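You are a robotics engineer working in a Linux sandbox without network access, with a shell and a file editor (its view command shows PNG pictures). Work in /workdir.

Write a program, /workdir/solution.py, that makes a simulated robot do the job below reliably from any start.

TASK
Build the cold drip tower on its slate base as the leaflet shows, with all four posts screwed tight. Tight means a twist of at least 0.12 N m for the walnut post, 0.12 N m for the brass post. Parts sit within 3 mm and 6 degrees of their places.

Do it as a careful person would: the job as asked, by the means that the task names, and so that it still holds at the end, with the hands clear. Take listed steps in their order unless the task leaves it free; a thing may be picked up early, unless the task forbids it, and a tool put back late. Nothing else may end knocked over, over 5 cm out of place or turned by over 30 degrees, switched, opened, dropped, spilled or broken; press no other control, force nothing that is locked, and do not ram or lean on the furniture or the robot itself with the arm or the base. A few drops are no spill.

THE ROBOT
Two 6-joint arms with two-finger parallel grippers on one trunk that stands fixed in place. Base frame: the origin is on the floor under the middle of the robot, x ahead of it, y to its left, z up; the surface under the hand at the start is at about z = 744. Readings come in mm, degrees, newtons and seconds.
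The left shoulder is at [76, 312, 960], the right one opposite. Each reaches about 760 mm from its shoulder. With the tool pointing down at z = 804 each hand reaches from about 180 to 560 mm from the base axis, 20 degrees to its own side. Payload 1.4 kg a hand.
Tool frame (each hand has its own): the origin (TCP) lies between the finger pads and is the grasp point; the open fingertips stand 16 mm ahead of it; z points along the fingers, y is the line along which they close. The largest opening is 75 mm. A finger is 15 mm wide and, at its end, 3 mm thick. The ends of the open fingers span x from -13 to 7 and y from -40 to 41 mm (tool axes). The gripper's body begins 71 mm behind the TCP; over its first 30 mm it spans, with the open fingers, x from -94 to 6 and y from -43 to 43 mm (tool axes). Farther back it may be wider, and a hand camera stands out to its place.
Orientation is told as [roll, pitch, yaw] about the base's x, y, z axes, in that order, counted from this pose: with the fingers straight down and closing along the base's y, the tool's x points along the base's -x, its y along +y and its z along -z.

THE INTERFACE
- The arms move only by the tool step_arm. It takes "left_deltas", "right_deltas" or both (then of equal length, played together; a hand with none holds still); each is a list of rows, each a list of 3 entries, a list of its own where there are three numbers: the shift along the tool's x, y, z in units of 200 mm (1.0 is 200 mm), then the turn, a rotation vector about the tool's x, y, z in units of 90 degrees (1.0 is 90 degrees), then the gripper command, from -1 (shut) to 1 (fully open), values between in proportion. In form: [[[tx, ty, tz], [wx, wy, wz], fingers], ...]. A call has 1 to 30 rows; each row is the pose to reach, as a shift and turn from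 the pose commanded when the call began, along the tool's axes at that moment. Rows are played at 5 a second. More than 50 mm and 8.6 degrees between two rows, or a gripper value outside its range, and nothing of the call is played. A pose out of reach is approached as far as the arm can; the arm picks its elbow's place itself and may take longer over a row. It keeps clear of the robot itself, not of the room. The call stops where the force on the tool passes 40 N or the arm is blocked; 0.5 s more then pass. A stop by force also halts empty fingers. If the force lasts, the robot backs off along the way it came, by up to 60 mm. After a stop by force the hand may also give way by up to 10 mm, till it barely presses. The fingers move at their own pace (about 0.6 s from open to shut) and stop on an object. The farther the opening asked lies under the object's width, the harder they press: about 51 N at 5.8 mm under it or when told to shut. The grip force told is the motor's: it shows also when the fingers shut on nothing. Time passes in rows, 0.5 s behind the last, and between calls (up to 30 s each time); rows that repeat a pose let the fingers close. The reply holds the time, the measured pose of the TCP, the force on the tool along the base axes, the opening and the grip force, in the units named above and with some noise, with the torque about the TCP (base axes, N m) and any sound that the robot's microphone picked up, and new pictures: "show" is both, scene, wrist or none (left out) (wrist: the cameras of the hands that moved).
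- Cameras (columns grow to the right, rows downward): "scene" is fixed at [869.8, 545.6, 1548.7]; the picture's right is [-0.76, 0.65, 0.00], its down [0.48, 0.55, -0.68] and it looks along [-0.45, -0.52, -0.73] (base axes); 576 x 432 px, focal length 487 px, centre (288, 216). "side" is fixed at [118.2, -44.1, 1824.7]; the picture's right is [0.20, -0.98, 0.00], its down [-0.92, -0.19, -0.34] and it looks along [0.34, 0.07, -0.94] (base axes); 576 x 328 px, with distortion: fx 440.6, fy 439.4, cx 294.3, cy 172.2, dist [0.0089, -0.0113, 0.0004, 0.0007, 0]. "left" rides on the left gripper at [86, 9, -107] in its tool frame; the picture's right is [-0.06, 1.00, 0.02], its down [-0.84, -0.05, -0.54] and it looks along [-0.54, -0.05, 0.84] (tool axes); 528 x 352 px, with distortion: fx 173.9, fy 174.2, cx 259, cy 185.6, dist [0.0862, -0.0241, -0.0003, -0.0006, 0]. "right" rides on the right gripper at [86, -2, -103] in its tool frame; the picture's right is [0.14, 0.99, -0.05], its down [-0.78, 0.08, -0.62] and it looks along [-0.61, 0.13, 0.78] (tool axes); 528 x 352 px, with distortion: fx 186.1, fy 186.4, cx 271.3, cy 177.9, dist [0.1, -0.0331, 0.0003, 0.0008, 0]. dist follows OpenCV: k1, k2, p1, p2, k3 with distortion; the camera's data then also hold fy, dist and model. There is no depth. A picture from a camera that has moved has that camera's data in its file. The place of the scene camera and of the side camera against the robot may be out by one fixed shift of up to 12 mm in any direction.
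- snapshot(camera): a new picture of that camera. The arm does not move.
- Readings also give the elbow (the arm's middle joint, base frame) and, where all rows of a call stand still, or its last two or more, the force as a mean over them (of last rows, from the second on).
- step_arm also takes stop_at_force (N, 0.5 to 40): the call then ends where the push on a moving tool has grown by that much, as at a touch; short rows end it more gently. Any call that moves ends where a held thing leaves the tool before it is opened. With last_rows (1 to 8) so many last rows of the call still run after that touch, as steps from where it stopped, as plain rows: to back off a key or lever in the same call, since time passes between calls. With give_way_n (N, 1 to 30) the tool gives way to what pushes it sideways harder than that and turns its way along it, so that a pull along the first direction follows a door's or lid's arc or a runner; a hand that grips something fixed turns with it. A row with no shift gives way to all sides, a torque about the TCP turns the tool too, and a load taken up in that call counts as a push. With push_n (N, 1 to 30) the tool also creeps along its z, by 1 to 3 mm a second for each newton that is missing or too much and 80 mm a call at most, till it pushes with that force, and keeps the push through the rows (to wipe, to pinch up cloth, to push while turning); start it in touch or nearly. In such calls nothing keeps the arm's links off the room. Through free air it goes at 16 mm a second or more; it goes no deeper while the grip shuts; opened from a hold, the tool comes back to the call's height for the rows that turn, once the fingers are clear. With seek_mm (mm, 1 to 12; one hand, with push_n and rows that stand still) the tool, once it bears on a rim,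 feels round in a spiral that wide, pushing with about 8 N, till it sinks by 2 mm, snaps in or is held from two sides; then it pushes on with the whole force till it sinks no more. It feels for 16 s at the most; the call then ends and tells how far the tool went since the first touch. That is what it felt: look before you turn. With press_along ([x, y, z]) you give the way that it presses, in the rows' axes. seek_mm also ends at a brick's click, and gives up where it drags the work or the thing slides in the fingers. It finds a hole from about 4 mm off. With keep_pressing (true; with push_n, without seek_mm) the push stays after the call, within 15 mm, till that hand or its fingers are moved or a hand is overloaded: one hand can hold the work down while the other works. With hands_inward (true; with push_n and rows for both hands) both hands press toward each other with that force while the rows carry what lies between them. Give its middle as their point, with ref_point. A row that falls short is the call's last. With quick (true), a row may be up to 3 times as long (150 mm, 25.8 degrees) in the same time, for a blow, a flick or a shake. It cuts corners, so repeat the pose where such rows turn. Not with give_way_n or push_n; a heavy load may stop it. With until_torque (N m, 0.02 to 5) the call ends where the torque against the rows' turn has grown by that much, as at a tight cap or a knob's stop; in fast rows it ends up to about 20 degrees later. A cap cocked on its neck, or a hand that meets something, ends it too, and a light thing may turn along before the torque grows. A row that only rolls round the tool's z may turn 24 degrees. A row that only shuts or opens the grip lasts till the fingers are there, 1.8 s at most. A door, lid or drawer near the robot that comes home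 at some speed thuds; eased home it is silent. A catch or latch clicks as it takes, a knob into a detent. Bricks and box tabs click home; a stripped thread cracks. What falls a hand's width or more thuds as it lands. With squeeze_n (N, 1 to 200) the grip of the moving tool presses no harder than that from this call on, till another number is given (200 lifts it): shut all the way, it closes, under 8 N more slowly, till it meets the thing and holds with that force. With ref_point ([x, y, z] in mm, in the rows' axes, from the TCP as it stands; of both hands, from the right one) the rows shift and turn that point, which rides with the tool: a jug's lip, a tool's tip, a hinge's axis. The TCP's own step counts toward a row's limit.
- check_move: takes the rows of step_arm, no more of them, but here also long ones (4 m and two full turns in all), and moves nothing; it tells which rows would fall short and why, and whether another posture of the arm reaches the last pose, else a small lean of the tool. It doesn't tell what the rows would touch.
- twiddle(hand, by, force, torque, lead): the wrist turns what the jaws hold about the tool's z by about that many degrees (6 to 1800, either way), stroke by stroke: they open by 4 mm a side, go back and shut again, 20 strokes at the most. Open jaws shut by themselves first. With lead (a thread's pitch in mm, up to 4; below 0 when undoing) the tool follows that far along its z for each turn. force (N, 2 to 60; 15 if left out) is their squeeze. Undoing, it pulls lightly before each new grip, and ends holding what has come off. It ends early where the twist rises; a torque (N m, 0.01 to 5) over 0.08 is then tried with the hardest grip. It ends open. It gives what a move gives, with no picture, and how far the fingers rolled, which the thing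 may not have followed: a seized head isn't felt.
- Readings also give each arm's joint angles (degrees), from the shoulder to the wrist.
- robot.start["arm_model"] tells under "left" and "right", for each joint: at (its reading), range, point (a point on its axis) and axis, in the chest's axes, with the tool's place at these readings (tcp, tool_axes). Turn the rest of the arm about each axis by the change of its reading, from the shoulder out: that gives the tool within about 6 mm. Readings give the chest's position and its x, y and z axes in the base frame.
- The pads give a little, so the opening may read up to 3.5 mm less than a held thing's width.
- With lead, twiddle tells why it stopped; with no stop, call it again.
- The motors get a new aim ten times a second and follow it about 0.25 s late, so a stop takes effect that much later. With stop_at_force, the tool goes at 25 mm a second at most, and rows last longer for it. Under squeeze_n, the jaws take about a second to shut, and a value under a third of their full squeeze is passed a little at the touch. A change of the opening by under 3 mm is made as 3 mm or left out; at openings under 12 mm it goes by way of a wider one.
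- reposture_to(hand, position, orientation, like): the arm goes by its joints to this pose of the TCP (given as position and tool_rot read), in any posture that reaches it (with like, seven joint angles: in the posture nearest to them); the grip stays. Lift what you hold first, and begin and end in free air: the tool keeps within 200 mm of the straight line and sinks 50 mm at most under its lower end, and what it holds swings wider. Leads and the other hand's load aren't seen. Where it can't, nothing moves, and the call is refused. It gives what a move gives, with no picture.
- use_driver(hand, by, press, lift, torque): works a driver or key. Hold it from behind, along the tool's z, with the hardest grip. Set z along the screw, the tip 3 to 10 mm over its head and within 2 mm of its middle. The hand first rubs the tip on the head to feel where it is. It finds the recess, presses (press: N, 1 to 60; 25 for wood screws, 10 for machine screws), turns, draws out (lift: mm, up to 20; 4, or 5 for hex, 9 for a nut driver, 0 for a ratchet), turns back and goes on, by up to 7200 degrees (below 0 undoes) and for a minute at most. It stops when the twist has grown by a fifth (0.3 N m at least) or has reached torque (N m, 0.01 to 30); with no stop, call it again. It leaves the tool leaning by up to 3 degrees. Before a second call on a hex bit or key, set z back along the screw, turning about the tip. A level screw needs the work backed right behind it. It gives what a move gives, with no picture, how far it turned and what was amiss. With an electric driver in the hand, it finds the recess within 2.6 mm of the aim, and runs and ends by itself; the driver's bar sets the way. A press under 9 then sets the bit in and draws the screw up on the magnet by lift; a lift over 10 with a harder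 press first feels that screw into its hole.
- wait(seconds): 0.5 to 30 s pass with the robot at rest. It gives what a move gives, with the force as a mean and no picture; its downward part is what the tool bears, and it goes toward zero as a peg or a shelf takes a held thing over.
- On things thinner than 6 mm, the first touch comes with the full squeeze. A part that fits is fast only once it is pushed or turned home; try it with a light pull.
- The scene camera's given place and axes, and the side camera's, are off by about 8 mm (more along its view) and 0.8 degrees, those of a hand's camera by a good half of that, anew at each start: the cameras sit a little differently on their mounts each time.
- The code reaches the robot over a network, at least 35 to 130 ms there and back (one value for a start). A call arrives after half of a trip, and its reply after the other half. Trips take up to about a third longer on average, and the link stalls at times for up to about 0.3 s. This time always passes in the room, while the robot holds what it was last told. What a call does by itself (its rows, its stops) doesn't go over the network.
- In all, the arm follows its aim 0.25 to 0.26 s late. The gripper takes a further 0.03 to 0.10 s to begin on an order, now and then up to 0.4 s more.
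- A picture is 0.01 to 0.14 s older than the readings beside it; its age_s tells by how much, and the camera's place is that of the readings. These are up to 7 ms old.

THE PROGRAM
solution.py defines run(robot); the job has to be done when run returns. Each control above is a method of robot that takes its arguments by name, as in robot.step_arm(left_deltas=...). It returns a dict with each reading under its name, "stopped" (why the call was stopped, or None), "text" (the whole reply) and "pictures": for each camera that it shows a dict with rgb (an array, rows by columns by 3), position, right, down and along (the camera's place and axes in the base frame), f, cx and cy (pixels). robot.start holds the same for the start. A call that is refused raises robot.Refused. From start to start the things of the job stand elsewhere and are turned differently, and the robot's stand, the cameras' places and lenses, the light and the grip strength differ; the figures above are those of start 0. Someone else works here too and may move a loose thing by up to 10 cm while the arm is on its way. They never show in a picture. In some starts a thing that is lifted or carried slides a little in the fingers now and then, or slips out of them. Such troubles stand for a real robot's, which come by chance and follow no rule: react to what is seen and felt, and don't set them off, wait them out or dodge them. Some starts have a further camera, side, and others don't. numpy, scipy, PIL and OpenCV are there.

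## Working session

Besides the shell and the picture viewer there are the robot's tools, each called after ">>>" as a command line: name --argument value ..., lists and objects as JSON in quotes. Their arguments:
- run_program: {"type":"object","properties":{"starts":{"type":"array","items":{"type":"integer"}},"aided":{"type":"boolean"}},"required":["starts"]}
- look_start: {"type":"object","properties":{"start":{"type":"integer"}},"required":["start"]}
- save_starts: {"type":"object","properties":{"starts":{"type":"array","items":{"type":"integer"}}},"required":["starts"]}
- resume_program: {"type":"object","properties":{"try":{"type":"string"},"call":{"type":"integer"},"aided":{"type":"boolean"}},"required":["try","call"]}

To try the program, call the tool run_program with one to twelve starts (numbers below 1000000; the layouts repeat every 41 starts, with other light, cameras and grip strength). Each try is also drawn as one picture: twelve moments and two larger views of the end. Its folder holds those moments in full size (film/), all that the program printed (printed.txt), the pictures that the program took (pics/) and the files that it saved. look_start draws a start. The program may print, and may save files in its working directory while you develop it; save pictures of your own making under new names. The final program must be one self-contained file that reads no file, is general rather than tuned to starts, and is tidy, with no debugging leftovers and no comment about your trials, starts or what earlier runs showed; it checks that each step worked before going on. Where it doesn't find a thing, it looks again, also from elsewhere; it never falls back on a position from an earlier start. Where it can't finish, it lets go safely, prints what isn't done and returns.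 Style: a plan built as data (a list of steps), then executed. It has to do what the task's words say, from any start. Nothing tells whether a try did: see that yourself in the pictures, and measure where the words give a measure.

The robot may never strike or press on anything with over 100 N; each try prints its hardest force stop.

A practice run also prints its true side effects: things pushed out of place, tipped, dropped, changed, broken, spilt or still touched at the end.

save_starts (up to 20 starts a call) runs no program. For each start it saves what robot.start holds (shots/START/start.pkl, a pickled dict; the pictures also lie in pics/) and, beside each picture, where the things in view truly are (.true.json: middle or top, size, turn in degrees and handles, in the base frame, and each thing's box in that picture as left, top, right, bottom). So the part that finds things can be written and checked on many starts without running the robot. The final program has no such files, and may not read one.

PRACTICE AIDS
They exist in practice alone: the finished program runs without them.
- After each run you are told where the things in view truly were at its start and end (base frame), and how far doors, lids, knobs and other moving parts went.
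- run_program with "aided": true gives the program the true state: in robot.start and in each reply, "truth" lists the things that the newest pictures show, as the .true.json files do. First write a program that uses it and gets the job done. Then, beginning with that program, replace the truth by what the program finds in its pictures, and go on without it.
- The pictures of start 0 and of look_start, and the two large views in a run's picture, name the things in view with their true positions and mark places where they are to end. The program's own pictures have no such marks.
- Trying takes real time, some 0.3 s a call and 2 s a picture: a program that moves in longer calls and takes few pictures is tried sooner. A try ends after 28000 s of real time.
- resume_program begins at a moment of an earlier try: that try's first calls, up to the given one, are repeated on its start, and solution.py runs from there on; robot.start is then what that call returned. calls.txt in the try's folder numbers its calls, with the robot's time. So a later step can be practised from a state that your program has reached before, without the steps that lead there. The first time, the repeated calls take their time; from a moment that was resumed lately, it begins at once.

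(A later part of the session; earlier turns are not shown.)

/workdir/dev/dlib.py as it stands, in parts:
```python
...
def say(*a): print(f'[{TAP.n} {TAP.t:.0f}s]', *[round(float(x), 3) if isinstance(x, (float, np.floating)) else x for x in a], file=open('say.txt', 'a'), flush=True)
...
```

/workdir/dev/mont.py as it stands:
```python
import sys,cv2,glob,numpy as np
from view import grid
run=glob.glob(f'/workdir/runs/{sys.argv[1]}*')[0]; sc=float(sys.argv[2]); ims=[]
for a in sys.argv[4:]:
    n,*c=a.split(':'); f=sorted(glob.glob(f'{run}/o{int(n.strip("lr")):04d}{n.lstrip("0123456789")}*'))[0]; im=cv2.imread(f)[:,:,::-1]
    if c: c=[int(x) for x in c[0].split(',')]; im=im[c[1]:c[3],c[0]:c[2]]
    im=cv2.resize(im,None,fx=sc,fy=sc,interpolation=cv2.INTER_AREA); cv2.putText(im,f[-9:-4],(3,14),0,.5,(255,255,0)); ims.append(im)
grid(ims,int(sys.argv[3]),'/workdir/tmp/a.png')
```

View /workdir/runs/016_start81/film.png

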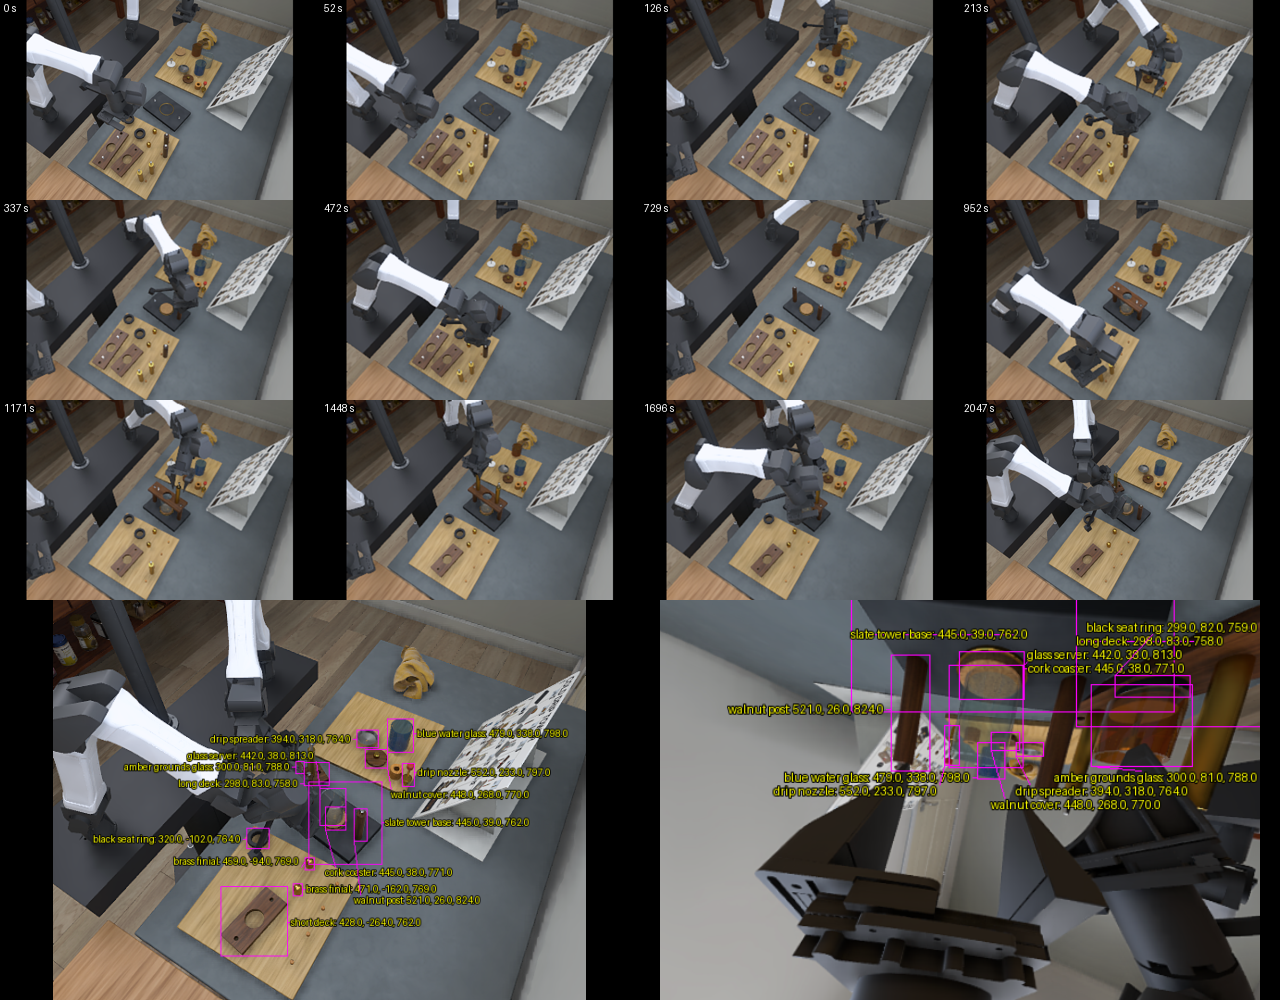

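```bash
cd /workdir && awk -F'[][ ]' '$2>=805 && $2<=975' runs/016_start81/say.txt | sed -e 's/ miss \[.*//' -e 's/|.*upd/ upd/' | cut -c1-170; python3 dev/mont.py 016_start81 0.5 2 452l 466l 449l 483r
```

```text
[805 1498s]  obs l brass_post=0.93 long_deck=0.85  upd [ 0.2  0.3 -0.4  0.3 -0.7  0. ] s 1.065
[805 1498s]   MISFIT brass_post free [ 0.1 -0.5  0.3] askew 0.3 entry 11.7
[805 1498s] DONE second brass post 251 s
[805 1498s] STEP lower seat ring
[805 1498s]  plan seat_ring [ 325. -101.  757.] lean 0 left tilt 42 grip 2 merit -16.2 
[805 1498s]  plan seat_ring [ 413. -137.  756.] lean 0 left tilt 42 grip 2 merit -16.0 
[806 1508s]  travel l 2 [ 405. -149.  863.] [-1.5 -2.   8.3 -1.1  0.6 -0.5]
[807 1508s]  obs l seat_ring=0.93  upd [ 0.2  0.   0.3  0.   0.2 -0.1] s 1.064
[807 1508s]  plan seat_ring [ 413. -137.  757.] lean 0 left tilt 42 grip 2 merit -16.0 
[809 1515s]  travel l 1 [399. -88. 820.] [-0.6  0.1 -2.3  0.5  0.6  0.2]
[810 1515s]  obs l seat_ring=0.83  upd [-0.5 -0.4  0.  -0.   0.   0. ] s 1.064
[811 1517s]  follow l 6 [ 0.3 -1.3  8.3 -0.3 -0.2  0.1] tz -0.08
[812 1520s]  settle l [-0.8  0.6 -1.6  0.1  0.2  0.2]
[813 1520s]  obs l seat_ring=0.84  upd [-0.4 -0.1 -0.  -0.  -0.   0. ] s 1.064
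[814 1523s]  settle l [ 0.7 -0.9  3.4 -0.4 -0.1 -0. ]
[815 1526s]  settle l [ 0.7 -0.5  2.7 -0.3 -0.2  0.2]
[816 1530s]  settle l [ 0.1 -0.3  1.9 -0.2 -0.1  0. ]
[817 1531s]  grip l 0 {'squeeze_n': 20} -> 9.6 17.4
[818 1534s]  follow l 10 [-0.8  1.6 -6.9  0.5  0.3 -0. ] tz 0.06
[819 1534s]  obs l seat_ring=0.80  upd [-0.9 -0.4  1.3 -0.3 -1.1 -1.2] s 1.064
[820 1541s]  travel l 3 [464.  59. 931.] [-0.7  1.9  4.1  0.3 -0.2  0.3]
[821 1545s]  travel r 1 [446. -80. 958.] [ 0.6 -0.3  4.2  0.2 -0.3  0.1]
[823 1545s]  obs lr seat_ring=0.81 long_deck=0.86  upd [ 1.6  0.7 -2.   0.4  1.4  0.9] s 1.064
[823 1545s]   MISFIT seat_ring held [ 0.9  4.3 27.9] askew 1.6 entry 8.0
[824 1549s]  settle l [-0.   0.3 -0.6  0.5  0.2  0.2]
[826 1549s]  obs lr seat_ring=0.76 long_deck=0.85  upd [-0.1  0.1  0.1  0.  -0.2  0. ] s 1.064
[826 1549s]   MISFIT seat_ring held [-0.2  0.2 17.6] askew 0.4 entry 8.0
[827 1552s]  settle l [-1.2  0.   0.1  0.1  0.1  0.1]
[829 1552s]  obs lr seat_ring=0.76 long_deck=0.83  upd [ 0.1  0.1  0.1  0.1  0.1 -0. ] s 1.064
[829 1552s]   MISFIT seat_ring held [-1.   0.3 13.9] askew 0.3 entry 8.0
[830 1556s]  settle l [ 0.4  0.8  0.9  0.1 -0.2  0.1]
[832 1556s]  obs lr seat_ring=0.75 long_deck=0.84  upd [ 0.  -0.   0.  -0.  -0.1  0. ] s 1.064
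[832 1556s]   MISFIT seat_ring held [ 0.1  0.3 14.8] askew 0.3 entry 8.0
[833 1562s]  lower l 9 0.4 [ 2.2 -1.8  6.2 -0.7 -0.8 -0.1] 9.4
[835 1562s]  obs lr seat_ring=0.81 long_deck=0.84  upd [-0.2  0.  -0.1 -0.2 -0.4  0.1] s 1.064
[835 1562s]   MISFIT seat_ring held [ 3.2 -1.6  8. ] askew 1.6 entry 8.0
[836 1566s]  settle l [ 1.6  0.1  2.  -0.3 -0.4 -0.1]
[838 1566s]  obs lr seat_ring=0.76 long_deck=0.85  upd [-0.  -0.   0.1  0.  -0.   0. ] s 1.064
[838 1566s]   MISFIT seat_ring held [ 1.1 -1.1 16.2] askew 0.5 entry 8.0
[839 1569s]  settle l [ 1.   0.9  1.6  0.1 -0.2  0.1]
[841 1569s]  obs lr seat_ring=0.75 long_deck=0.85  upd [ 0.2  0.   0.   0.1  0.2 -0.1] s 1.064
[841 1569s]   MISFIT seat_ring held [ 0.8  0.6 15.5] askew 0.2 entry 8.0
[842 1576s]  lower l 9 0.9 [-0.  -0.4  2.  -0.2 -0.1  0.1] 9.4
[844 1576s]  obs lr seat_ring=0.77 long_deck=0.87  upd [ 0.2 -0.   0.4 -0.2  0.3  0.4] s 1.064
[844 1576s]   MISFIT seat_ring held [ 0.1 -0.1  3.3] askew 0.5 entry 8.0
[846 1580s]  follow l 10 [ 2.1 -0.6  1.9  0.  -0.4  0.2] tz 0.1
[848 1580s]  obs lr seat_ring=0.90  upd [ 0.1  0.5 -2.4 -0.3  0.7 -0. ] s 1.064
[848 1580s]   MISFIT seat_ring free [ 0.2  0.4 -0.7] askew 0.8 entry 8.0
[848 1580s] DONE lower seat ring 82 s
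[848 1580s] STEP amber glass
[848 1580s]  plan amber_glass [404. 468. 757.] lean 0 left tilt 24 grip 0 merit -9.0 
[849 1585s]  travel r 1 [ 260. -460.  999.] [-0.2  0.1 -1.3 -0.3 -0.1 -0.1]
[850 1589s]  travel l 1 [419. 444. 881.] [-2.1  2.1  5.4  1.  -0.1  0.3]
[851 1589s]  obs l amber_glass=0.77  upd [ 0.2 -1.8  0.1  0.  -0.  -0.2] s 1.064
[851 1589s]  plan amber_glass [404. 466. 757.] lean 0 left tilt 24 grip 0 merit -9.1 
[853 1596s]  travel l 2 [383. 453. 871.] [-0.  -0.9  1.6  0.   0.1 -0.3]
[854 1596s]  obs l amber_glass=0.93  upd [ 0.7  0.4  0.  -0.  -0.  -0.1] s 1.064
[855 1598s]  follow l 6 [-1.   0.1  4.2 -0.  -0.2 -0.1] tz 0.12
[856 1601s]  settle l [ 0.1  0.1  3.3  0.1 -0.3 -0.1]
[857 1601s]  obs l amber_glass=0.96  upd [ 0.3  0.  -0.  -0.  -0.  -0.1] s 1.064
[858 1605s]  settle l [-0.2  0.6  0.9 -0.1 -0.  -0.1]
[859 1606s]  grip l 0 {'squeeze_n': 25} -> 56.5 22.7
[860 1609s]  follow l 10 [-2.7 -1.5 -4.8 -0.3  0.6 -0.1] tz -0.09
[861 1609s]  obs l amber_glass=0.98  upd [ 0.7  0.1  0.6 -0.1  1.4  0.1] s 1.064
[862 1616s]  travel r 1 [436. -56. 961.] [ 4.5 -1.9  5.7 -0.3 -1.6 -0.6]
[863 1616s]  obs r seat_ring=0.91  upd [-0.1  0.2  0.5 -0.2  0.  -0. ] s 1.064
[864 1621s]  travel l 2 [446.  42. 971.] [-1.9  0.4  0.3 -0.3  0.4  0.1]
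[866 1621s]  obs lr amber_glass=0.66 seat_ring=0.83  upd [ 0.  -0.   0.5  0.  -1.6  0. ] s 1.064
[866 1621s]   MISFIT amber_glass held [-2.8  1.  30.6] askew 1.2 entry 14.3
[867 1624s]  settle l [-0.5  0.3 -2.9  0.3  0.6  0.2]
[869 1624s]  obs lr amber_glass=0.59 seat_ring=0.82  upd [-0.   0.1  0.  -0.1  0.4  0.1] s 1.064
[869 1624s]   MISFIT amber_glass held [-1.3  0.1 21.5] askew 1.0 entry 14.3
[870 1628s]  settle l [-1.   0.1 -5.1  0.3  0.8 -0.3]
[872 1628s]  obs lr amber_glass=0.67 seat_ring=0.75  upd [ 0.7 -0.6 -1.3  0.6  0.2  0.6] s 1.064
[872 1628s]   MISFIT amber_glass held [-2.7  0.9 16.4] askew 1.1 entry 14.3
[873 1632s]  settle l [-0.7 -0.1 -3.7  0.2  0.4 -0.1]
[875 1632s]  obs lr amber_glass=0.64 seat_ring=0.72  upd [-0.1  0.2  0.1 -0.2  0.   0.1] s 1.064
[875 1632s]   MISFIT amber_glass held [-1.5 -0.5 16.6] askew 0.6 entry 14.3
[876 1639s]  lower l 9 0.4 [-0.2  0.6 -0.6 -0.2  0.   0. ] 56.5
[878 1639s]  obs lr amber_glass=0.61 seat_ring=0.72  upd [-0.1  0.3 -0.1 -0.2 -0.2  0.1] s 1.064
[878 1639s]   MISFIT amber_glass held [-0.3  0.3  7.8] askew 0.2 entry 14.3
[879 1644s]  lower l 10.806 0 [-0.4  0.6  3.  -0.3 -0.2 -0.1] 56.5
[881 1644s]  obs lr amber_glass=0.64 seat_ring=0.55  upd [ 0.4  0.1  0.6 -0.3 -0.1  0.1] s 1.064
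[881 1644s]   MISFIT amber_glass held [-0.1  0.4 -0.5] askew 0.4 entry 14.3
[883 1648s]  follow l 10 [ 0.3 -0.6 -2.8  0.1  0.5 -0.2] tz -0.11
[885 1648s]  obs lr amber_glass=0.51  upd [-0.2  2.2 -3.3  1.9  0.5 -0. ] s 1.064
[885 1648s]   MISFIT amber_glass free [ 0.2  2.2 -3.4] askew 1.9 entry 14.3
[885 1648s] DONE amber glass 68 s
[885 1648s] STEP white filter
[885 1648s]  plan white_filter [315. 324. 756.] lean 0 left tilt 24 grip 0 merit -13.8 
[886 1656s]  travel r 1 [ 261. -460. 1000.] [ 0.9 -0.2  0.4  0.  -0.6  0.4]
[887 1660s]  travel l 2 [383. 333. 865.] [-0.6  1.1  2.5  0.5  0.2  0.6]
[888 1660s]  obs l white_filter=0.90  upd [-0.4 -0.2  0.2 -0.   0.   0.1] s 1.064
[888 1660s]  plan white_filter [315. 324. 756.] lean 0 left tilt 24 grip 0 merit -13.8 
[890 1666s]  travel l 1 [294. 311. 861.] [ 2.6  0.8  4.8 -0.3 -1.  -0.2]
[891 1666s]  obs l white_filter=0.88  upd [ 0.3  1.   0.1  0.  -0.  -0. ] s 1.065
[892 1669s]  follow l 7 [-0.7  0.4  2.3 -0.  -0.  -0.1] tz 0.04
[893 1672s]  settle l [ 0.8 -1.1  3.2 -0.2 -0.3 -0.4]
[894 1672s]  obs l white_filter=0.84  upd [ 0.3  0.4 -0.2  0.   0.   0.1] s 1.065
[895 1675s]  settle l [-0.1  0.2  1.3 -0.  -0.1  0.1]
[896 1677s]  grip l 0 {'squeeze_n': 30.0} -> 13.7 28.7
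[897 1680s]  follow l 10 [-0.7  0.2  0.  -0.  -0.4  0.1] tz 0.05
[898 1680s]  obs l white_filter=0.79  upd [-0.5 -0.3  2.9  0.3  1.4 -0.1] s 1.065
[899 1684s]  travel r 1 [ 492. -123.  999.] [ 3.5 -1.   7.1  0.6 -1.4 -0.3]
[900 1684s]  obs r amber_glass=0.61  upd [ 1.8 -0.2  1.8  0.1  0.2  0. ] s 1.065
[901 1688s]  travel l 2 [ 442.   38. 1017.] [-0.7 -1.7  2.2 -0.5 -0.5 -0.2]
[903 1688s]  obs lr white_filter=0.85 amber_glass=0.60  upd [ 2.6  0.4 -3.1 -0.7 -1.2  0.3] s 1.065
[903 1688s]   MISFIT white_filter held [-3.9 -2.3 73.5] askew 1.8 entry 52.9
[904 1692s]  settle l [-0.1  0.8 -3.   0.4  0.4  0.3]
[906 1692s]  obs lr white_filter=0.86 amber_glass=0.59  upd [ 0.7 -0.  -1.  -0.2 -0.1  0.1] s 1.065
[906 1692s]   MISFIT white_filter held [-1.2  0.5 61.2] askew 0.6 entry 52.9
[907 1696s]  settle l [ 0.4  0.9 -3.   0.4  0.6  0. ]
[909 1696s]  obs lr white_filter=0.88 amber_glass=0.57  upd [ 0.1 -0.1 -0.3 -0.1  0.1  0. ] s 1.064
[909 1696s]   MISFIT white_filter held [-0.7  0.2 55.8] askew 0.9 entry 52.9
[910 1700s]  settle l [ 0.5 -0.9 -1.1 -0.1  0.1 -0.3]
[912 1700s]  obs lr white_filter=0.87 amber_glass=0.56  upd [ 0.   0.1  0.1 -0.  -0.   0. ] s 1.064
[912 1700s]   MISFIT white_filter held [ 1.5  0.1 58.2] askew 0.1 entry 52.9
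[913 1707s]  lower l 9 0.4 [-0.6  0.3 -3.5  0.2  0.4 -0.2] 13.7
[915 1707s]  obs lr white_filter=0.64 amber_glass=0.58  upd [-0.4 -0.1  0.1  0.   0.3 -0. ] s 1.064
[915 1707s]   MISFIT white_filter held [-1.5 -0.4 43.2] askew 0.8 entry 52.9
[916 1714s]  lower l 18 0 [-0.2 -0.8  1.2 -0.3 -0.1 -0. ] 13.7
[918 1714s]  obs lr white_filter=0.60 amber_glass=0.60  upd [-0.2 -0.1  0.1  0.2  0.3 -0.1] s 1.064
[918 1714s]   MISFIT white_filter held [-0.  -0.8 26.9] askew 0.5 entry 52.9
[919 1721s]  lower l 18 0 [-0.7  0.   0.3 -0.1  0.  -0. ] 13.7
[921 1721s]  obs lr white_filter=0.55 amber_glass=0.65  upd [ 0.4  0.1  0.3  0.2 -0.2 -0.1] s 1.064
[921 1721s]   MISFIT white_filter held [-1.4 -0.1  9. ] askew 0.4 entry 52.9
[922 1727s]  lower l 11.951 0 [ 0.   0.7  8.6 -0.4 -0.7 -0.2] 13.7
[924 1727s]  obs lr white_filter=0.62 amber_glass=0.61  upd [ 0.2  0.3 -0.   0.   0.5  0. ] s 1.064
[924 1727s]   MISFIT white_filter held [-0.   0.7  5.3] askew 0.4 entry 52.9
[925 1732s]  lower l 9.264 0 [ 0.5  0.3  9.2 -0.5 -0.8 -0.2] 13.7
[927 1732s]  obs lr white_filter=0.58 amber_glass=0.60  upd [ 0.4  0.1 -0.2  0.   0.4 -0. ] s 1.064
[927 1732s]   MISFIT white_filter held [1.  0.5 5.4] askew 0.7 entry 52.9
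[928 1738s]  lower l 11.37 0 [-0.3 -0.6 11.1 -0.8 -1.2 -0.3] 13.7
[930 1738s]  obs lr white_filter=0.52 amber_glass=0.64  upd [ 0.3 -0.3 -0.2 -0.1  0.7  0.1] s 1.064
[930 1738s]   MISFIT white_filter held [ 0.6 -0.9  5.7] askew 0.8 entry 52.9
[931 1744s]  lower l 14.699 0 [ 1.   0.  14.4 -0.8 -1.4 -0.3] 13.7
[933 1744s]  obs lr white_filter=0.57 amber_glass=0.61  upd [ 0.8  0.5 -0.2 -0.1  0.7  0. ] s 1.064
[933 1744s]   MISFIT white_filter held [ 0.9 -0.6  5.4] askew 0.9 entry 52.9
[935 1749s]  follow l 10 [ 0.5 -0.3 -2.8  0.   0.2 -0.2] tz -0.11
[937 1749s]  obs lr white_filter=0.63  upd [ 0.3  2.6  0.2 -0.3  0.6 -0. ] s 1.064
[937 1749s]   MISFIT white_filter free [0.7 2.5 2.9] askew 0.8 entry 52.9
[937 1749s] FAILED the white filter does not sit in its place in carry_out>bring
[937 1749s]  plan white_filter [452.  41. 893.] lean 1 right tilt 30 grip 0 merit -30.3 
[938 1755s]  travel l 2 [ 260.  460. 1003.] [ 0.4 -0.3  2.9  0.2 -0.1 -0. ]
[940 1760s]  travel r 2 [ 424.   86. 1011.] [ 0.2 -3.4  4.5  0.6 -0.2  0.1]
[941 1760s]  obs r white_filter=0.73  upd [-3.3 -3.8  3.2  0.3 -0.7  0. ] s 1.064
[941 1760s]  plan white_filter [449.  39. 897.] lean 0 left tilt 24 grip 0 merit -28.9 
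[941 1760s]   MISFIT white_filter free [-3.1 -0.7  6.1] askew 0.3 entry 52.9
[942 1767s]  travel r 1 [ 261. -459. 1000.] [ 1.4  0.7  0.3 -0.3  0.   0.4]
[944 1775s]  travel l 2 [ 423.   44. 1004.] [-0.6  0.3  6.5 -0.7 -0.6 -0.3]
[945 1775s]  obs l white_filter=0.62  upd [ -2.8  -1.6   9.7 -10.5   4.2   3.4] s 1.064
[946 1777s]  follow l 7 [-0.4  0.5  9.  -0.3 -0.7  0.3] tz -0.08
[947 1780s]  settle l [0.7 1.  0.8 0.1 0.  0.1]
[948 1780s]  obs l white_filter=0.51  upd [-0.1  0.4  0.2  0.8  2.5 -0.3] s 1.064
[949 1784s]  settle l [-0.7 -1.  -0.5  0.1 -0.  -0.1]
[950 1786s]  grip l 0 {'squeeze_n': 30.0} -> 0.4 0.1
[950 1786s] FAILED the fingers did not close on the white filter in carry_out>bring>pick
[952 1789s]  follow l 10 [ 0.2 -0.9 -3.8  0.3  0.5 -0.3] tz 0.07
[952 1789s]  plan white_filter [446.  38. 907.] lean 12 left tilt 30 grip 0 merit -28.5 
[953 1794s]  travel l 1 [ 454.   72. 1018.] [-1.7 -0.1  3.2 -0.6  0.1 -0.3]
[954 1794s]  obs l white_filter=0.36  upd [ 0.1 -0.2 -0.3  0.2  0.1 -0. ] s 1.064
[955 1798s]  travel l 1 [520.  82. 993.] [-0.3 -0.8 -1.4 -0.1  0.3  0.2]
[956 1798s]  obs l white_filter=0.51  upd [-4.7 12.8  0.2  8.1 -5.9 -2.7] s 1.064
[956 1798s]  plan white_filter [444.  52. 908.] lean 2 left tilt 30 grip 0 merit -79.7 
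[956 1798s]   MISFIT white_filter free [-8.3 11.7 16.1] askew 1.9 entry 52.9
[958 1804s]  travel l 2 [ 413.   48. 1011.] [-0.2 -0.5  5.7 -0.5 -0.6 -0.4]
[959 1804s]  obs l white_filter=0.63  upd [ 1.5 -3.9  2.1 17.8 -6.6 -3.8] s 1.064
[960 1806s]  follow l 9 [ 0.3  0.3 10.3 -0.2 -1.1 -0.1] tz 0.03
[961 1810s]  settle l [ 2.5  1.9  6.5  0.1 -1.   0.3]
[962 1810s]  obs l white_filter=0.67  upd [ -1.3 -12.4  -9.2  -8.3  -4.1  -0.2] s 1.064
[963 1813s]  settle l [-0.6  9.2 13.8  2.2 -1.4  0.3]
[964 1816s]  settle l [-0.9  8.7 13.8  2.  -1.4  0.3]
[965 1820s]  settle l [-1.   8.9 13.5  1.9 -1.5  0.4]
[966 1821s]  grip l 0 {'squeeze_n': 30.0} -> 13.7 28.0
[967 1825s]  follow l 13 [ -6.8   4.4 -16.2   2.2   2.5  -0.3] tz -0.05
[968 1825s]  obs l white_filter=0.26  upd [0. 0. 0. 0. 0. 0.] s 1.064
[968 1825s] FAILED the white filter is not seen where it should be in carry_out>bring>pick>expect
[969 1827s]  grip l 0 {} -> 13.3 27.5
[970 1829s]  follow l 8 [ -6.1   3.2 -13.4   1.    2.7  -0.3] tz 0.04
[971 1834s]  travel r 1 [ 467. -128.  991.] [-1.1 -1.1  3.9  0.3 -0.5 -0.1]
[972 1834s]  obs r amber_glass=0.19  upd [-0.  0.  0. -0.  0. -0.] s 1.064
[972 1834s] FAILED the amber glass is not seen where it should be in carry_out>bring>put>arrive>expect
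[973 1836s]  grip l 0 {} -> 13.3 27.6
[974 1838s]  follow l 8 [ -3.2   1.1 -11.2   1.3   2.3  -0.1] tz 0.01
[975 1844s]  travel l 2 [266. 463. 995.] [ 5.7  3.5 -4.8  0.8 -0.9  0.2]
```

View /workdir/tmp/a.png

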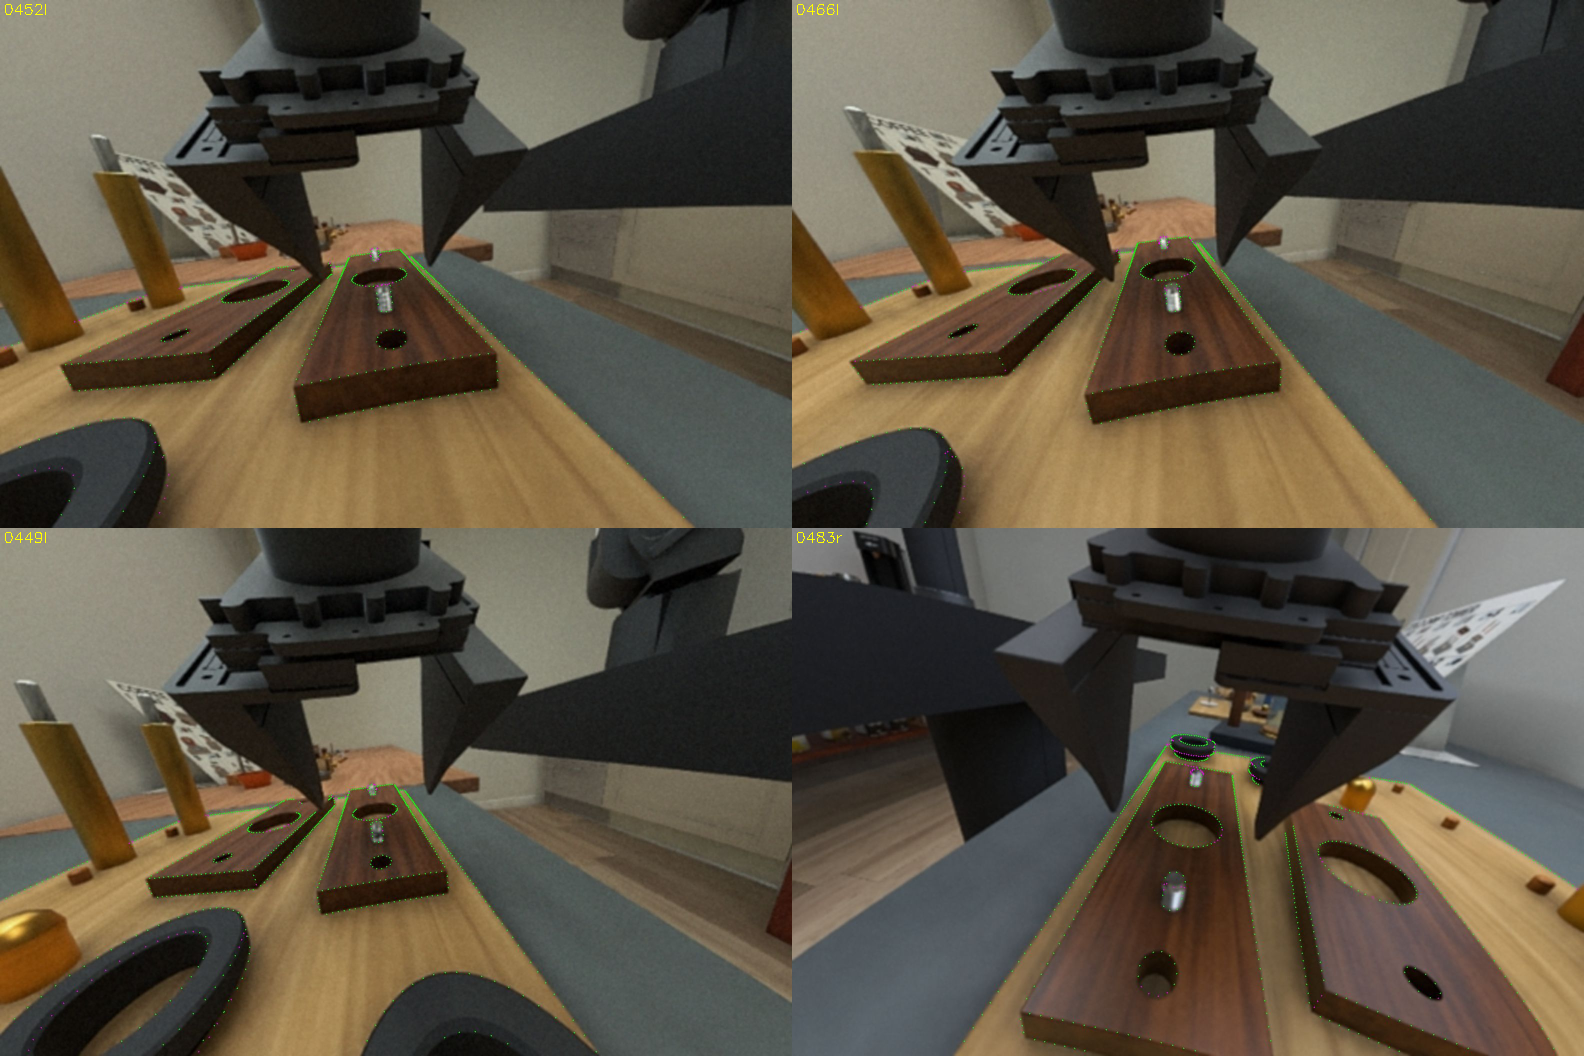

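```bash
cd /workdir && cat > dev/lg.sh <<'E'
#!/bin/bash
# lg.sh RUN from to [pattern]
awk -F'[][ ]' -v a=$2 -v b=$3 '$2>=a && $2<=b' /workdir/runs/$1*/say.txt | sed -e 's/ miss \[.*//' -e 's/|.*upd/ upd/' -e 's/ s [01]\.[0-9]*$//' -e 's/  */ /g' -e 's/ entry.*//' -e 's/^\[\([0-9]*\) [0-9]*s\]/\1/' | grep -E "${4:-.}" | cut -c1-170
E
chmod +x dev/lg.sh; grep -E "STEP|FAILED|STOPPED|SEEK|END|scale|CRASH" runs/016_start52/say.txt | cut -c1-160;  dev/lg.sh 016_start52 375 470 'MISFIT|obs|lower|plan' | head -50
```

```text
[54 74s] scale 1.045 22
[54 74s] STEP cork coaster
[87 172s] FAILED the cork coaster does not sit in its place in carry_out>bring
[89 178s] STEP first walnut post
[188 391s] STEP second walnut post
[295 622s] STEP glass server
[308 657s] SEEK ['glass server'] [514.24 393.48 783.8 ] -> [('glass_server', array([523., 364., 745.]), 0)]
[378 773s] FAILED the glass server did not go into its place in carry_out>bring>put
[439 855s] FAILED the glass server did not go into its place in carry_out>bring>put
[500 943s] FAILED the glass server did not go into its place in carry_out>recover>set_down>put
[564 1028s] FAILED the glass server did not go into its place in carry_out>bring>put
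[622 1107s] FAILED the glass server did not go into its place in carry_out>recover>set_down>put
[683 1187s] FAILED the glass server did not go into its place in carry_out>bring>put
[747 1272s] FAILED the glass server did not go into its place in carry_out>recover>set_down>put
[811 1355s] FAILED the glass server did not go into its place in carry_out>bring>put
[871 1434s] STOPPED the glass server did not go into its place
[986 1598s] END real 2385 cpu 100
375 obs lr glass_server=0.69 cork_coaster=0.71 upd [ 0.6 0.1 -0.7 0. 1.3 -0.2]
375 MISFIT glass_server held [0.3 0. 6.3] askew 1.2
376 lower l 9 0.0 [ 5. -0.9 8. -0.6 -1.2 0.2] 56.6
378 obs lr glass_server=0.62 cork_coaster=0.64 upd [ 1. -0.1 -0.6 0.1 0.9 -0. ]
378 MISFIT glass_server held [ 4.3 -2.3 1.2] askew 0.4
382 obs r cork_coaster=0.85 upd [ 0.1 0.1 -0.1 0. 0. 0. ]
385 obs lr glass_server=0.77 cork_coaster=0.74 upd [-0.3 -0.3 0.5 0.6 -0.6 -0.4]
385 MISFIT glass_server held [ 1.7 -1. 19.7] askew 1.1
388 obs lr glass_server=0.74 cork_coaster=0.80 upd [-0. -0. 0.1 -0. -0.4 0. ]
388 MISFIT glass_server held [ 3. 1.6 10.8] askew 0.5
391 obs lr glass_server=0.68 cork_coaster=0.76 upd [ 0.2 0. -0.2 0.1 0.7 -0.1]
391 MISFIT glass_server held [-1.5 1.6 4.6] askew 0.8
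394 obs lr glass_server=0.75 cork_coaster=0.73 upd [-0.5 -0. 0.6 0.1 -0.4 -0.1]
394 MISFIT glass_server held [ 0.4 -0.6 6.3] askew 0.3
395 lower l 9 0.0 [ 2.5 -2.3 8. -0.7 -0.7 -0. ] 56.6
397 obs lr glass_server=0.68 cork_coaster=0.75 upd [ 0.1 -0.1 -0. -0.1 -0.2 0. ]
397 MISFIT glass_server held [ 3.6 -2.1 1.7] askew 1.1
400 obs lr glass_server=0.76 cork_coaster=0.71 upd [-0.2 -0. 0.5 0.1 -0.5 -0. ]
400 MISFIT glass_server held [ 0.3 -0.7 6.4] askew 0.6
403 obs lr glass_server=0.70 cork_coaster=0.73 upd [-0.5 0. 0.6 0.1 -0.3 -0. ]
403 MISFIT glass_server held [-0.5 -1.4 5. ] askew 0.4
404 lower l 9 0.0 [ 2.8 -1.8 7.5 -0.8 -1. 0.1] 56.6
406 obs lr glass_server=0.63 cork_coaster=0.76 upd [ 0.4 -0.2 -0.4 0. -0.1 -0. ]
406 MISFIT glass_server held [ 3.4 -1.7 1.3] askew 1.4
409 obs lr glass_server=0.69 cork_coaster=0.75 upd [-0.4 0. 0.6 0.1 -0.1 -0. ]
409 MISFIT glass_server held [ 0.2 -0.4 8. ] askew 0.3
410 lower l 9 0.0 [ 4.6 -2.3 7.4 -0.7 -1.2 0.1] 56.6
412 obs lr glass_server=0.69 cork_coaster=0.67 upd [ 0.3 -0.1 -0.4 -0. -0. 0. ]
412 MISFIT glass_server held [ 5.8 -1.7 1.4] askew 1.4
415 obs lr glass_server=0.66 cork_coaster=0.76 upd [ 0.3 0.1 -0.6 0. 0.5 -0. ]
415 MISFIT glass_server held [-0.9 2.6 5.7] askew 0.4
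418 obs lr glass_server=0.64 cork_coaster=0.77 upd [-0.5 0.1 0.8 0. -0.2 -0. ]
418 MISFIT glass_server held [0.6 0.8 4.5] askew 0.0
419 lower l 9 0.0 [ 5.7 -2. 7.7 -0.8 -1.2 0. ] 56.6
421 obs lr glass_server=0.71 cork_coaster=0.67 upd [ 0.2 -0.1 0.2 -0.2 0.1 0.1]
421 MISFIT glass_server held [ 5.9 -4.3 1. ] askew 1.4
424 obs lr glass_server=0.69 cork_coaster=0.72 upd [-0.2 -0. 0.3 0.1 -0.3 -0.1]
424 MISFIT glass_server held [0.8 0.2 6.1] askew 0.2
427 obs lr glass_server=0.61 cork_coaster=0.76 upd [ 0.3 0.1 -0.8 0.1 0.3 -0. ]
427 MISFIT glass_server held [-1.9 2.1 5.1] askew 0.4
428 lower l 9 0.0 [ 4.6 -2.3 7.8 -0.7 -0.9 0.4] 56.6
430 obs lr glass_server=0.67 cork_coaster=0.65 upd [ 0.2 -0. -0.2 -0. -0.1 0. ]
430 MISFIT glass_server held [ 5.4 -2.7 1.8] askew 1.2
433 obs lr glass_server=0.66 cork_coaster=0.69 upd [-0.5 0. 0.7 0.1 -0.1 -0. ]
433 MISFIT glass_server held [-1.2 -2.2 6.7] askew 0.2
436 obs lr glass_server=0.66 cork_coaster=0.75 upd [ 0.4 0. -0.6 -0.1 0. 0. ]
436 MISFIT glass_server held [-1.7 0.7 6.5] askew 0.2
437 lower l 9 0.0 [ 6.1 -1.3 7.6 -0.8 -1.2 0.2] 56.6
439 obs lr glass_server=0.72 cork_coaster=0.66 upd [ 0. -0. -0.3 -0.1 -0.1 0.1]
439 MISFIT glass_server held [ 7.1 -2.1 2.3] askew 1.6
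```

```bash
cd /workdir && grep -E "STEP|FAILED|STOPPED|SEEK|END|scale|CRASH" runs/016_start69/say.txt | cut -c1-160;  dev/lg.sh 016_start69 50 215 'MISFIT|lower|plan|grip' | head -70
```

```text
[54 71s] scale 0.934 22
[54 71s] STEP cork coaster
[130 216s] FAILED the cork coaster did not go into its place in carry_out>bring>put
[192 300s] STEP first walnut post
[268 429s] FAILED the walnut post did not go into its place in carry_out>bring>put
[332 522s] FAILED the walnut post did not go into its place in carry_out>bring>put
[446 706s] FAILED the walnut post did not go into its place in carry_out>bring>put
[510 799s] FAILED the walnut post did not go into its place in carry_out>bring>put
[574 880s] FAILED the walnut post did not go into its place in carry_out>recover>set_down>put
[638 961s] FAILED the walnut post did not go into its place in carry_out>bring>put
[646 983s] FAILED the slate base is not seen where it should be in carry_out>recover>set_down>put>look>expect
[659 1020s] SEEK ['slate base'] [426.06 -77.21 750.57] -> []
[698 1075s] FAILED the slate base is not seen where it should be in carry_out>recover>set_down>put>look>expect
[720 1134s] SEEK ['slate base'] [420.4  -75.3  750.85] -> []
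[791 1250s] STOPPED the walnut post did not go into its place
[981 1504s] END real 2162 cpu 109
54 plan cork_coaster [ 327. -222. 759.] lean 0 right tilt 0 grip 0 merit -19.8 
56 plan cork_coaster [ 327. -223. 760.] lean 0 right tilt 0 grip 0 merit -19.9 
65 grip r 0 {'squeeze_n': 20} -> 54.0 17.3
73 MISFIT cork_coaster held [ 2.9 0.5 22.8] askew 0.7
76 MISFIT cork_coaster held [-0.5 -0.5 9.6] askew 0.4
79 MISFIT cork_coaster held [-1.1 -1. 7.6] askew 0.3
82 MISFIT cork_coaster held [ 0.1 -0.1 9. ] askew 0.1
83 lower r 9 0.0 [ 4. 1.1 7. 0.4 -0.8 0.1] 54.0
85 MISFIT cork_coaster held [5.2 0.6 4.3] askew 0.8
88 MISFIT cork_coaster held [-1.1 0.1 9.3] askew 0.4
91 MISFIT cork_coaster held [0.4 0.8 8.9] askew 0.2
92 lower r 9 0.0 [ 3.2 0.6 5.8 0.3 -0.7 0.1] 54.0
94 MISFIT cork_coaster held [4. 0.3 2.8] askew 1.1
97 MISFIT cork_coaster held [-1.6 -0.1 8.7] askew 0.8
100 MISFIT cork_coaster held [ 0. 0.8 10. ] askew 0.5
101 lower r 9 0.0 [ 2.1 2.3 5.7 0.5 -0.7 -0.1] 54.0
103 MISFIT cork_coaster held [1.9 3.1 3. ] askew 1.6
106 MISFIT cork_coaster held [ 0.9 -0. 9.8] askew 0.5
109 MISFIT cork_coaster held [ 0.5 0.1 10.1] askew 0.3
110 lower r 9 0.0 [ 1.8 1.4 6.4 0.4 -0.5 0.1] 54.0
112 MISFIT cork_coaster held [2.3 1.6 3.6] askew 0.9
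115 MISFIT cork_coaster held [-1.5 0.3 8. ] askew 0.4
118 MISFIT cork_coaster held [-1.3 0.6 8.8] askew 0.3
119 lower r 9 0.0 [ 3.3 1.9 6.7 0.6 -0.9 -0.2] 54.0
121 MISFIT cork_coaster held [4. 1.8 4. ] askew 1.4
124 MISFIT cork_coaster held [-1. 0.2 7.3] askew 0.8
127 MISFIT cork_coaster held [ 1.4 -0.5 10.4] askew 0.6
128 lower r 9 0.0 [ 2.1 1.8 6. 0.5 -0.8 0.1] 54.0
130 MISFIT cork_coaster held [1.8 2.2 3.5] askew 1.4
131 grip r 0 {} -> 54.0 17.0
137 MISFIT cork_coaster held [-0.4 -3. 24.9] askew 6.0
140 MISFIT cork_coaster held [-1.5 -0.5 12.9] askew 0.4
143 MISFIT cork_coaster held [-0.3 0.3 10.9] askew 0.6
144 lower r 9 0.0 [ 3.2 1. 5.6 0.4 -0.7 -0.1] 54.0
146 MISFIT cork_coaster held [3.1 1.1 3. ] askew 1.2
149 MISFIT cork_coaster held [ 1.1 -0.1 9.5] askew 0.1
152 MISFIT cork_coaster held [ 1.3 -0.3 9.7] askew 0.1
153 lower r 9 0.0 [ 3.9 2. 5.8 0.7 -0.9 -0.3] 54.0
155 MISFIT cork_coaster held [3.7 3.2 3.1] askew 1.5
158 MISFIT cork_coaster held [-0.3 -1. 9.3] askew 0.1
161 MISFIT cork_coaster held [ 0.5 -0.1 9.3] askew 0.2
162 lower r 9 0.0 [ 2.6 2.2 5.8 0.4 -0.7 -0.1] 54.0
164 MISFIT cork_coaster held [2.9 2.4 3.8] askew 2.2
167 MISFIT cork_coaster held [ 0.3 0.3 10.6] askew 1.0
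168 lower r 9 0.0 [ 3.2 1.3 5.6 0.5 -0.6 -0.1] 54.0
170 MISFIT cork_coaster held [2.9 2.6 3.2] askew 1.1
173 MISFIT cork_coaster held [-0.6 -1.4 7.1] askew 0.3
176 MISFIT cork_coaster held [-1.5 -1.9 6.8] askew 0.4
177 lower r 9 0.0 [ 3.3 2.3 5.4 0.6 -1. 0.2] 54.0
179 MISFIT cork_coaster held [3.4 3.1 3.2] askew 1.7
182 MISFIT cork_coaster held [ 1. 0.9 10.7] askew 0.6
185 MISFIT cork_coaster held [ 0.4 0.4 10.6] askew 0.5
186 lower r 9 0.0 [ 0.7 -0.2 4.6 -0.1 0. -0.1] 54.0
188 MISFIT cork_coaster held [0.5 0.5 2. ] askew 0.2
192 MISFIT cork_coaster free [ 0.4 -0.3 0.1] askew 0.5
192 plan walnut_post [457. 174. 760.] lean 0 left tilt 30 grip 0 merit -8.8 
192 plan walnut_post [456. 231. 760.] lean 0 left tilt 30 grip 0 merit -8.1 
196 plan walnut_post [456. 231. 760.] lean 0 left tilt 36 grip 0 merit -8.1 
204 grip l 0 {'squeeze_n': 30.0} -> 17.9 27.6
211 MISFIT walnut_post held [-0.1 -0.1 33. ] askew 0.9
214 MISFIT walnut_post held [-0.4 4. 19.5] askew 0.1
```

```bash
cd /workdir && dev/lg.sh 016_start69 204 332 'MISFIT|lower|obs' | sed -e 's/walnut_post/wp/' | head -64; grep settle runs/016_start69/say.txt | sed -n '34,50p' | cut -c1-190;  python3 dev/mont.py 016_start69 0.5 2 220l 220r 223l 223r
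```

```text
206 obs l wp=0.97 upd [ 0.2 -0. -0.3 -0. 0.1 0. ]
208 obs r slate_base=0.72 upd [ 0.5 -1.6 0.1 -0. 0. 0.3]
211 obs lr wp=0.63 slate_base=0.65 upd [-0. -0.1 0.4 0.1 -0.1 -0.1]
211 MISFIT wp held [-0.1 -0.1 33. ] askew 0.9
214 obs lr wp=0.67 slate_base=0.70 upd [-0.2 0. 0.4 -0. -0.4 0. ]
214 MISFIT wp held [-0.4 4. 19.5] askew 0.1
217 obs lr wp=0.68 slate_base=0.71 upd [ 0. 0.1 -0.2 -0. 0.6 -0. ]
217 MISFIT wp held [ 0.2 -1.6 19.5] askew 0.2
220 obs lr wp=0.62 slate_base=0.68 upd [-0.1 -0. -0.3 0. 0.3 -0. ]
220 MISFIT wp held [-1. 3.5 12.8] askew 0.9
221 lower l 9 0.4 [-0.1 -0.4 2.4 -0.2 -0. -0.1] 17.9
223 obs lr wp=0.58 slate_base=0.62 upd [-0.1 0. 0.1 -0. -0. 0. ]
223 MISFIT wp held [ 0.5 -0.4 8. ] askew 0.3
226 obs lr wp=0.67 slate_base=0.69 upd [-0.1 0. -0.3 0. 0.1 -0. ]
226 MISFIT wp held [-0.1 0.8 13.2] askew 0.3
229 obs lr wp=0.67 slate_base=0.71 upd [ 0. 0. 0.2 0. 0. -0. ]
229 MISFIT wp held [-1.9 0. 12.9] askew 0.4
230 lower l 9 0.9 [ 0.4 -0.8 4.2 -0.1 -0.2 -0.1] 17.9
232 obs lr wp=0.63 slate_base=0.71 upd [ 0. -0. 0. -0. -0. 0.]
232 MISFIT wp held [ 0.2 -1.3 8.8] askew 0.3
235 obs lr wp=0.67 slate_base=0.76 upd [ 0. -0. -0.3 -0. -0.1 0. ]
235 MISFIT wp held [ 1.6 0.5 15.5] askew 0.2
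238 obs lr wp=0.63 slate_base=0.76 upd [ 0.3 -0. -0.4 -0. -0.9 -0. ]
238 MISFIT wp held [-0.4 1.3 15.3] askew 0.7
239 lower l 9 1.4 [ 0.3 -0.5 5.2 -0.3 -0.3 -0.1] 17.9
241 obs lr wp=0.63 slate_base=0.74 upd [ 0. -0. -0.5 0.1 -0.5 -0. ]
241 MISFIT wp held [ 0.3 -1.2 10.6] askew 0.9
244 obs lr wp=0.65 slate_base=0.78 upd [ 0.3 0. -0.5 -0. -0. 0. ]
244 MISFIT wp held [ 0.7 -2.3 21.5] askew 0.7
247 obs lr wp=0.64 slate_base=0.77 upd [-0.2 -0. 0.1 -0. 0. 0. ]
247 MISFIT wp held [-0.1 1.8 16.3] askew 0.1
248 lower l 9 1.4 [-1.1 -0.1 3.3 -0.1 -0.3 -0.1] 17.9
250 obs lr wp=0.66 slate_base=0.75 upd [-0. -0. -0. 0. 0.1 -0. ]
250 MISFIT wp held [-0.1 -0.2 8.5] askew 0.3
253 obs lr wp=0.65 slate_base=0.73 upd [ 0. -0. 0.1 0. -0. -0. ]
253 MISFIT wp held [-1.3 -0. 14.5] askew 0.1
256 obs lr wp=0.66 slate_base=0.77 upd [ 0.4 -0. -0.2 0. 0. -0. ]
256 MISFIT wp held [ 0.3 -0.6 17.9] askew 0.1
257 lower l 9 2.0 [ 1.2 -1.2 4.7 -0.6 -0.3 -0.1] 17.9
259 obs lr wp=0.56 slate_base=0.75 upd [-0.3 -0. -0.1 -0. -0.4 0. ]
259 MISFIT wp held [ 1.8 -1.7 10.5] askew 1.1
262 obs lr wp=0.69 slate_base=0.78 upd [-0.1 -0. -0.2 0. 0.3 -0. ]
262 MISFIT wp held [ 1.1 -1.4 16.9] askew 0.1
265 obs lr wp=0.86 slate_base=0.74 upd [ 2.6 -0.1 -2.1 0. -0.4 -0.1]
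265 MISFIT wp held [-2.6 4.7 12.9] askew 0.2
266 lower l 9 2.0 [ 0.4 -1.4 4.9 -0.5 -0.3 -0.1] 17.8
268 obs lr wp=0.59 slate_base=0.77 upd [-2.3 0.2 0.9 0.3 -0.6 0.7]
268 MISFIT wp held [ 2.5 -5.1 10.5] askew 1.2
272 obs r slate_base=0.72 upd [-0.9 0.6 0. 0. -0. -0.7]
275 obs lr wp=0.90 slate_base=0.76 upd [-0.7 -0.1 1.3 -0. 0.5 0. ]
275 MISFIT wp held [-1.1 3.7 23.7] askew 1.4
278 obs lr wp=0.92 slate_base=0.75 upd [ 0.2 0.1 0.1 -0. 0.4 0. ]
278 MISFIT wp held [-4.3 2.6 12.1] askew 1.5
281 obs lr wp=0.90 slate_base=0.76 upd [-0.2 0. 0. -0. 0.3 0. ]
281 MISFIT wp held [-2. 2.2 15.7] askew 0.8
284 obs lr wp=0.91 slate_base=0.75 upd [ 0. 0. 0.1 -0. -0.3 0. ]
284 MISFIT wp held [ 0.7 -0.7 16.4] askew 0.3
285 lower l 9 0.4 [ 0.2 -0.6 5.7 -0.3 -0.3 -0. ] 17.8
287 obs lr wp=0.87 slate_base=0.74 upd [-0.1 0. 0. -0. -0.1 0. ]
287 MISFIT wp held [ 0.9 -1.4 11. ] askew 0.5
290 obs lr wp=0.87 slate_base=0.76 upd [ 0.1 0. -0. 0. -0. 0. ]
290 MISFIT wp held [ 2.8 -2.3 19. ] askew 0.7
293 obs lr wp=0.88 slate_base=0.73 upd [-0.2 0. -0. -0. -0. 0. ]
293 MISFIT wp held [ 0.6 1. 14.5] askew 0.2
[227 368s]  settle l [-1.   0.4 -3.3  0.2  0.3  0.1] miss [-0.03  0.29  0.11 -0.06 -0.05 -0.12] droop [0.05 0.25 0.46 0.1  0.08 0.07]
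[233 378s]  settle l [ 1.4 -0.2 -1.   0.  -0.1 -0. ] miss [ 0.04  0.37 -0.34 -0.05  0.03  0.08] droop [0.04 0.33 0.49 0.08 0.07 0.04]
[236 382s]  settle l [ 0.3  1.  -1.3  0.2  0.2  0.1] miss [ 0.04  0.23 -0.12  0.16  0.03 -0.05] droop [0.05 0.48 0.35 0.06 0.08 0.07]
[242 392s]  settle l [ 0.5 -1.2  4.8 -0.6 -0.3 -0.1] miss [ 0.   -0.56  0.14 -0.3  -0.18 -0.04] droop [0.06 0.53 0.32 0.1  0.09 0.06]
[245 395s]  settle l [-0.7  0.6  0.3  0.1  0.1  0.1] miss [-0.04 -0.14  0.13  0.08  0.05 -0.12] droop [ 0.06  0.31  0.38 -0.02  0.02  0.04]
[251 405s]  settle l [-0.3  0.2 -0.4  0.  -0.1  0.1] miss [-0.05 -0.11  0.27 -0.2   0.12 -0.03] droop [0.05 0.27 0.41 0.   0.03 0.01]
[254 408s]  settle l [ 0.5  0.   1.5  0.1 -0.1  0. ] miss [-0.01  0.04 -0.37  0.27  0.09  0.06] droop [ 0.03  0.23  0.52 -0.08  0.08  0.  ]
[260 419s]  settle l [ 0.7 -0.3  0.9 -0.3 -0.2 -0. ] miss [ 0.03 -0.24  0.3  -0.46 -0.1   0.04] droop [ 0.03  0.24  0.43 -0.01  0.1   0.02]
[263 422s]  settle l [-0.4  0.5 -2.5  0.3  0.3  0. ] miss [-0.01  0.36 -0.23  0.23 -0.02 -0.03] droop [ 0.04  0.14  0.55 -0.2   0.06  0.03]
[276 441s]  settle l [-1.7  2.7 -8.5  0.7  0.9 -0.3] miss [ 0.1   0.66  0.28  0.17 -0.41  0.16] droop [ 0.04  0.23  0.49 -0.14  0.05  0.02]
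[279 445s]  settle l [-2.4  1.3 -1.3  0.4  0.5  0.1] miss [-0.1   0.01  0.05  0.49  0.07 -0.21] droop [ 0.11  0.69  0.68 -0.02 -0.23  0.14]
[282 448s]  settle l [ 0.4 -1.5  0.9 -0.1 -0.  -0. ] miss [-0.07  0.4  -0.81  0.36  0.06 -0.06] droop [ 0.07  0.7   0.7   0.17 -0.21  0.05]
[288 458s]  settle l [ 2.6 -1.   3.2 -0.6 -0.3  0.2] miss [ 0.11 -0.11 -0.19 -0.38 -0.03 -0.12] droop [ 0.05  0.8   0.5   0.26 -0.19  0.04]
[291 462s]  settle l [ 0.2  0.6 -1.3 -0.1 -0.   0.1] miss [ 0.02 -0.05  0.45 -0.42  0.02 -0.01] droop [ 0.1   0.75  0.42  0.11 -0.2  -0.01]
[297 472s]  settle l [ 0.8  0.4  0.3 -0.1 -0.2 -0. ] miss [ 0.01 -0.16  0.38 -0.41  0.09  0.1 ] droop [ 0.1   0.74  0.54  0.01 -0.2  -0.01]
[300 475s]  settle l [ 0.6  0.8  2.6  0.  -0.2 -0. ] miss [ 0.02 -0.24 -0.06  0.16  0.1   0.1 ] droop [ 0.11  0.68  0.69 -0.16 -0.16  0.03]
[306 485s]  settle l [ 1.5 -0.4  4.1 -0.4 -0.5  0.1] miss [ 0.01 -0.34 -0.08 -0.14  0.13  0.01] droop [ 0.11  0.62  0.67 -0.12 -0.14  0.05]
```

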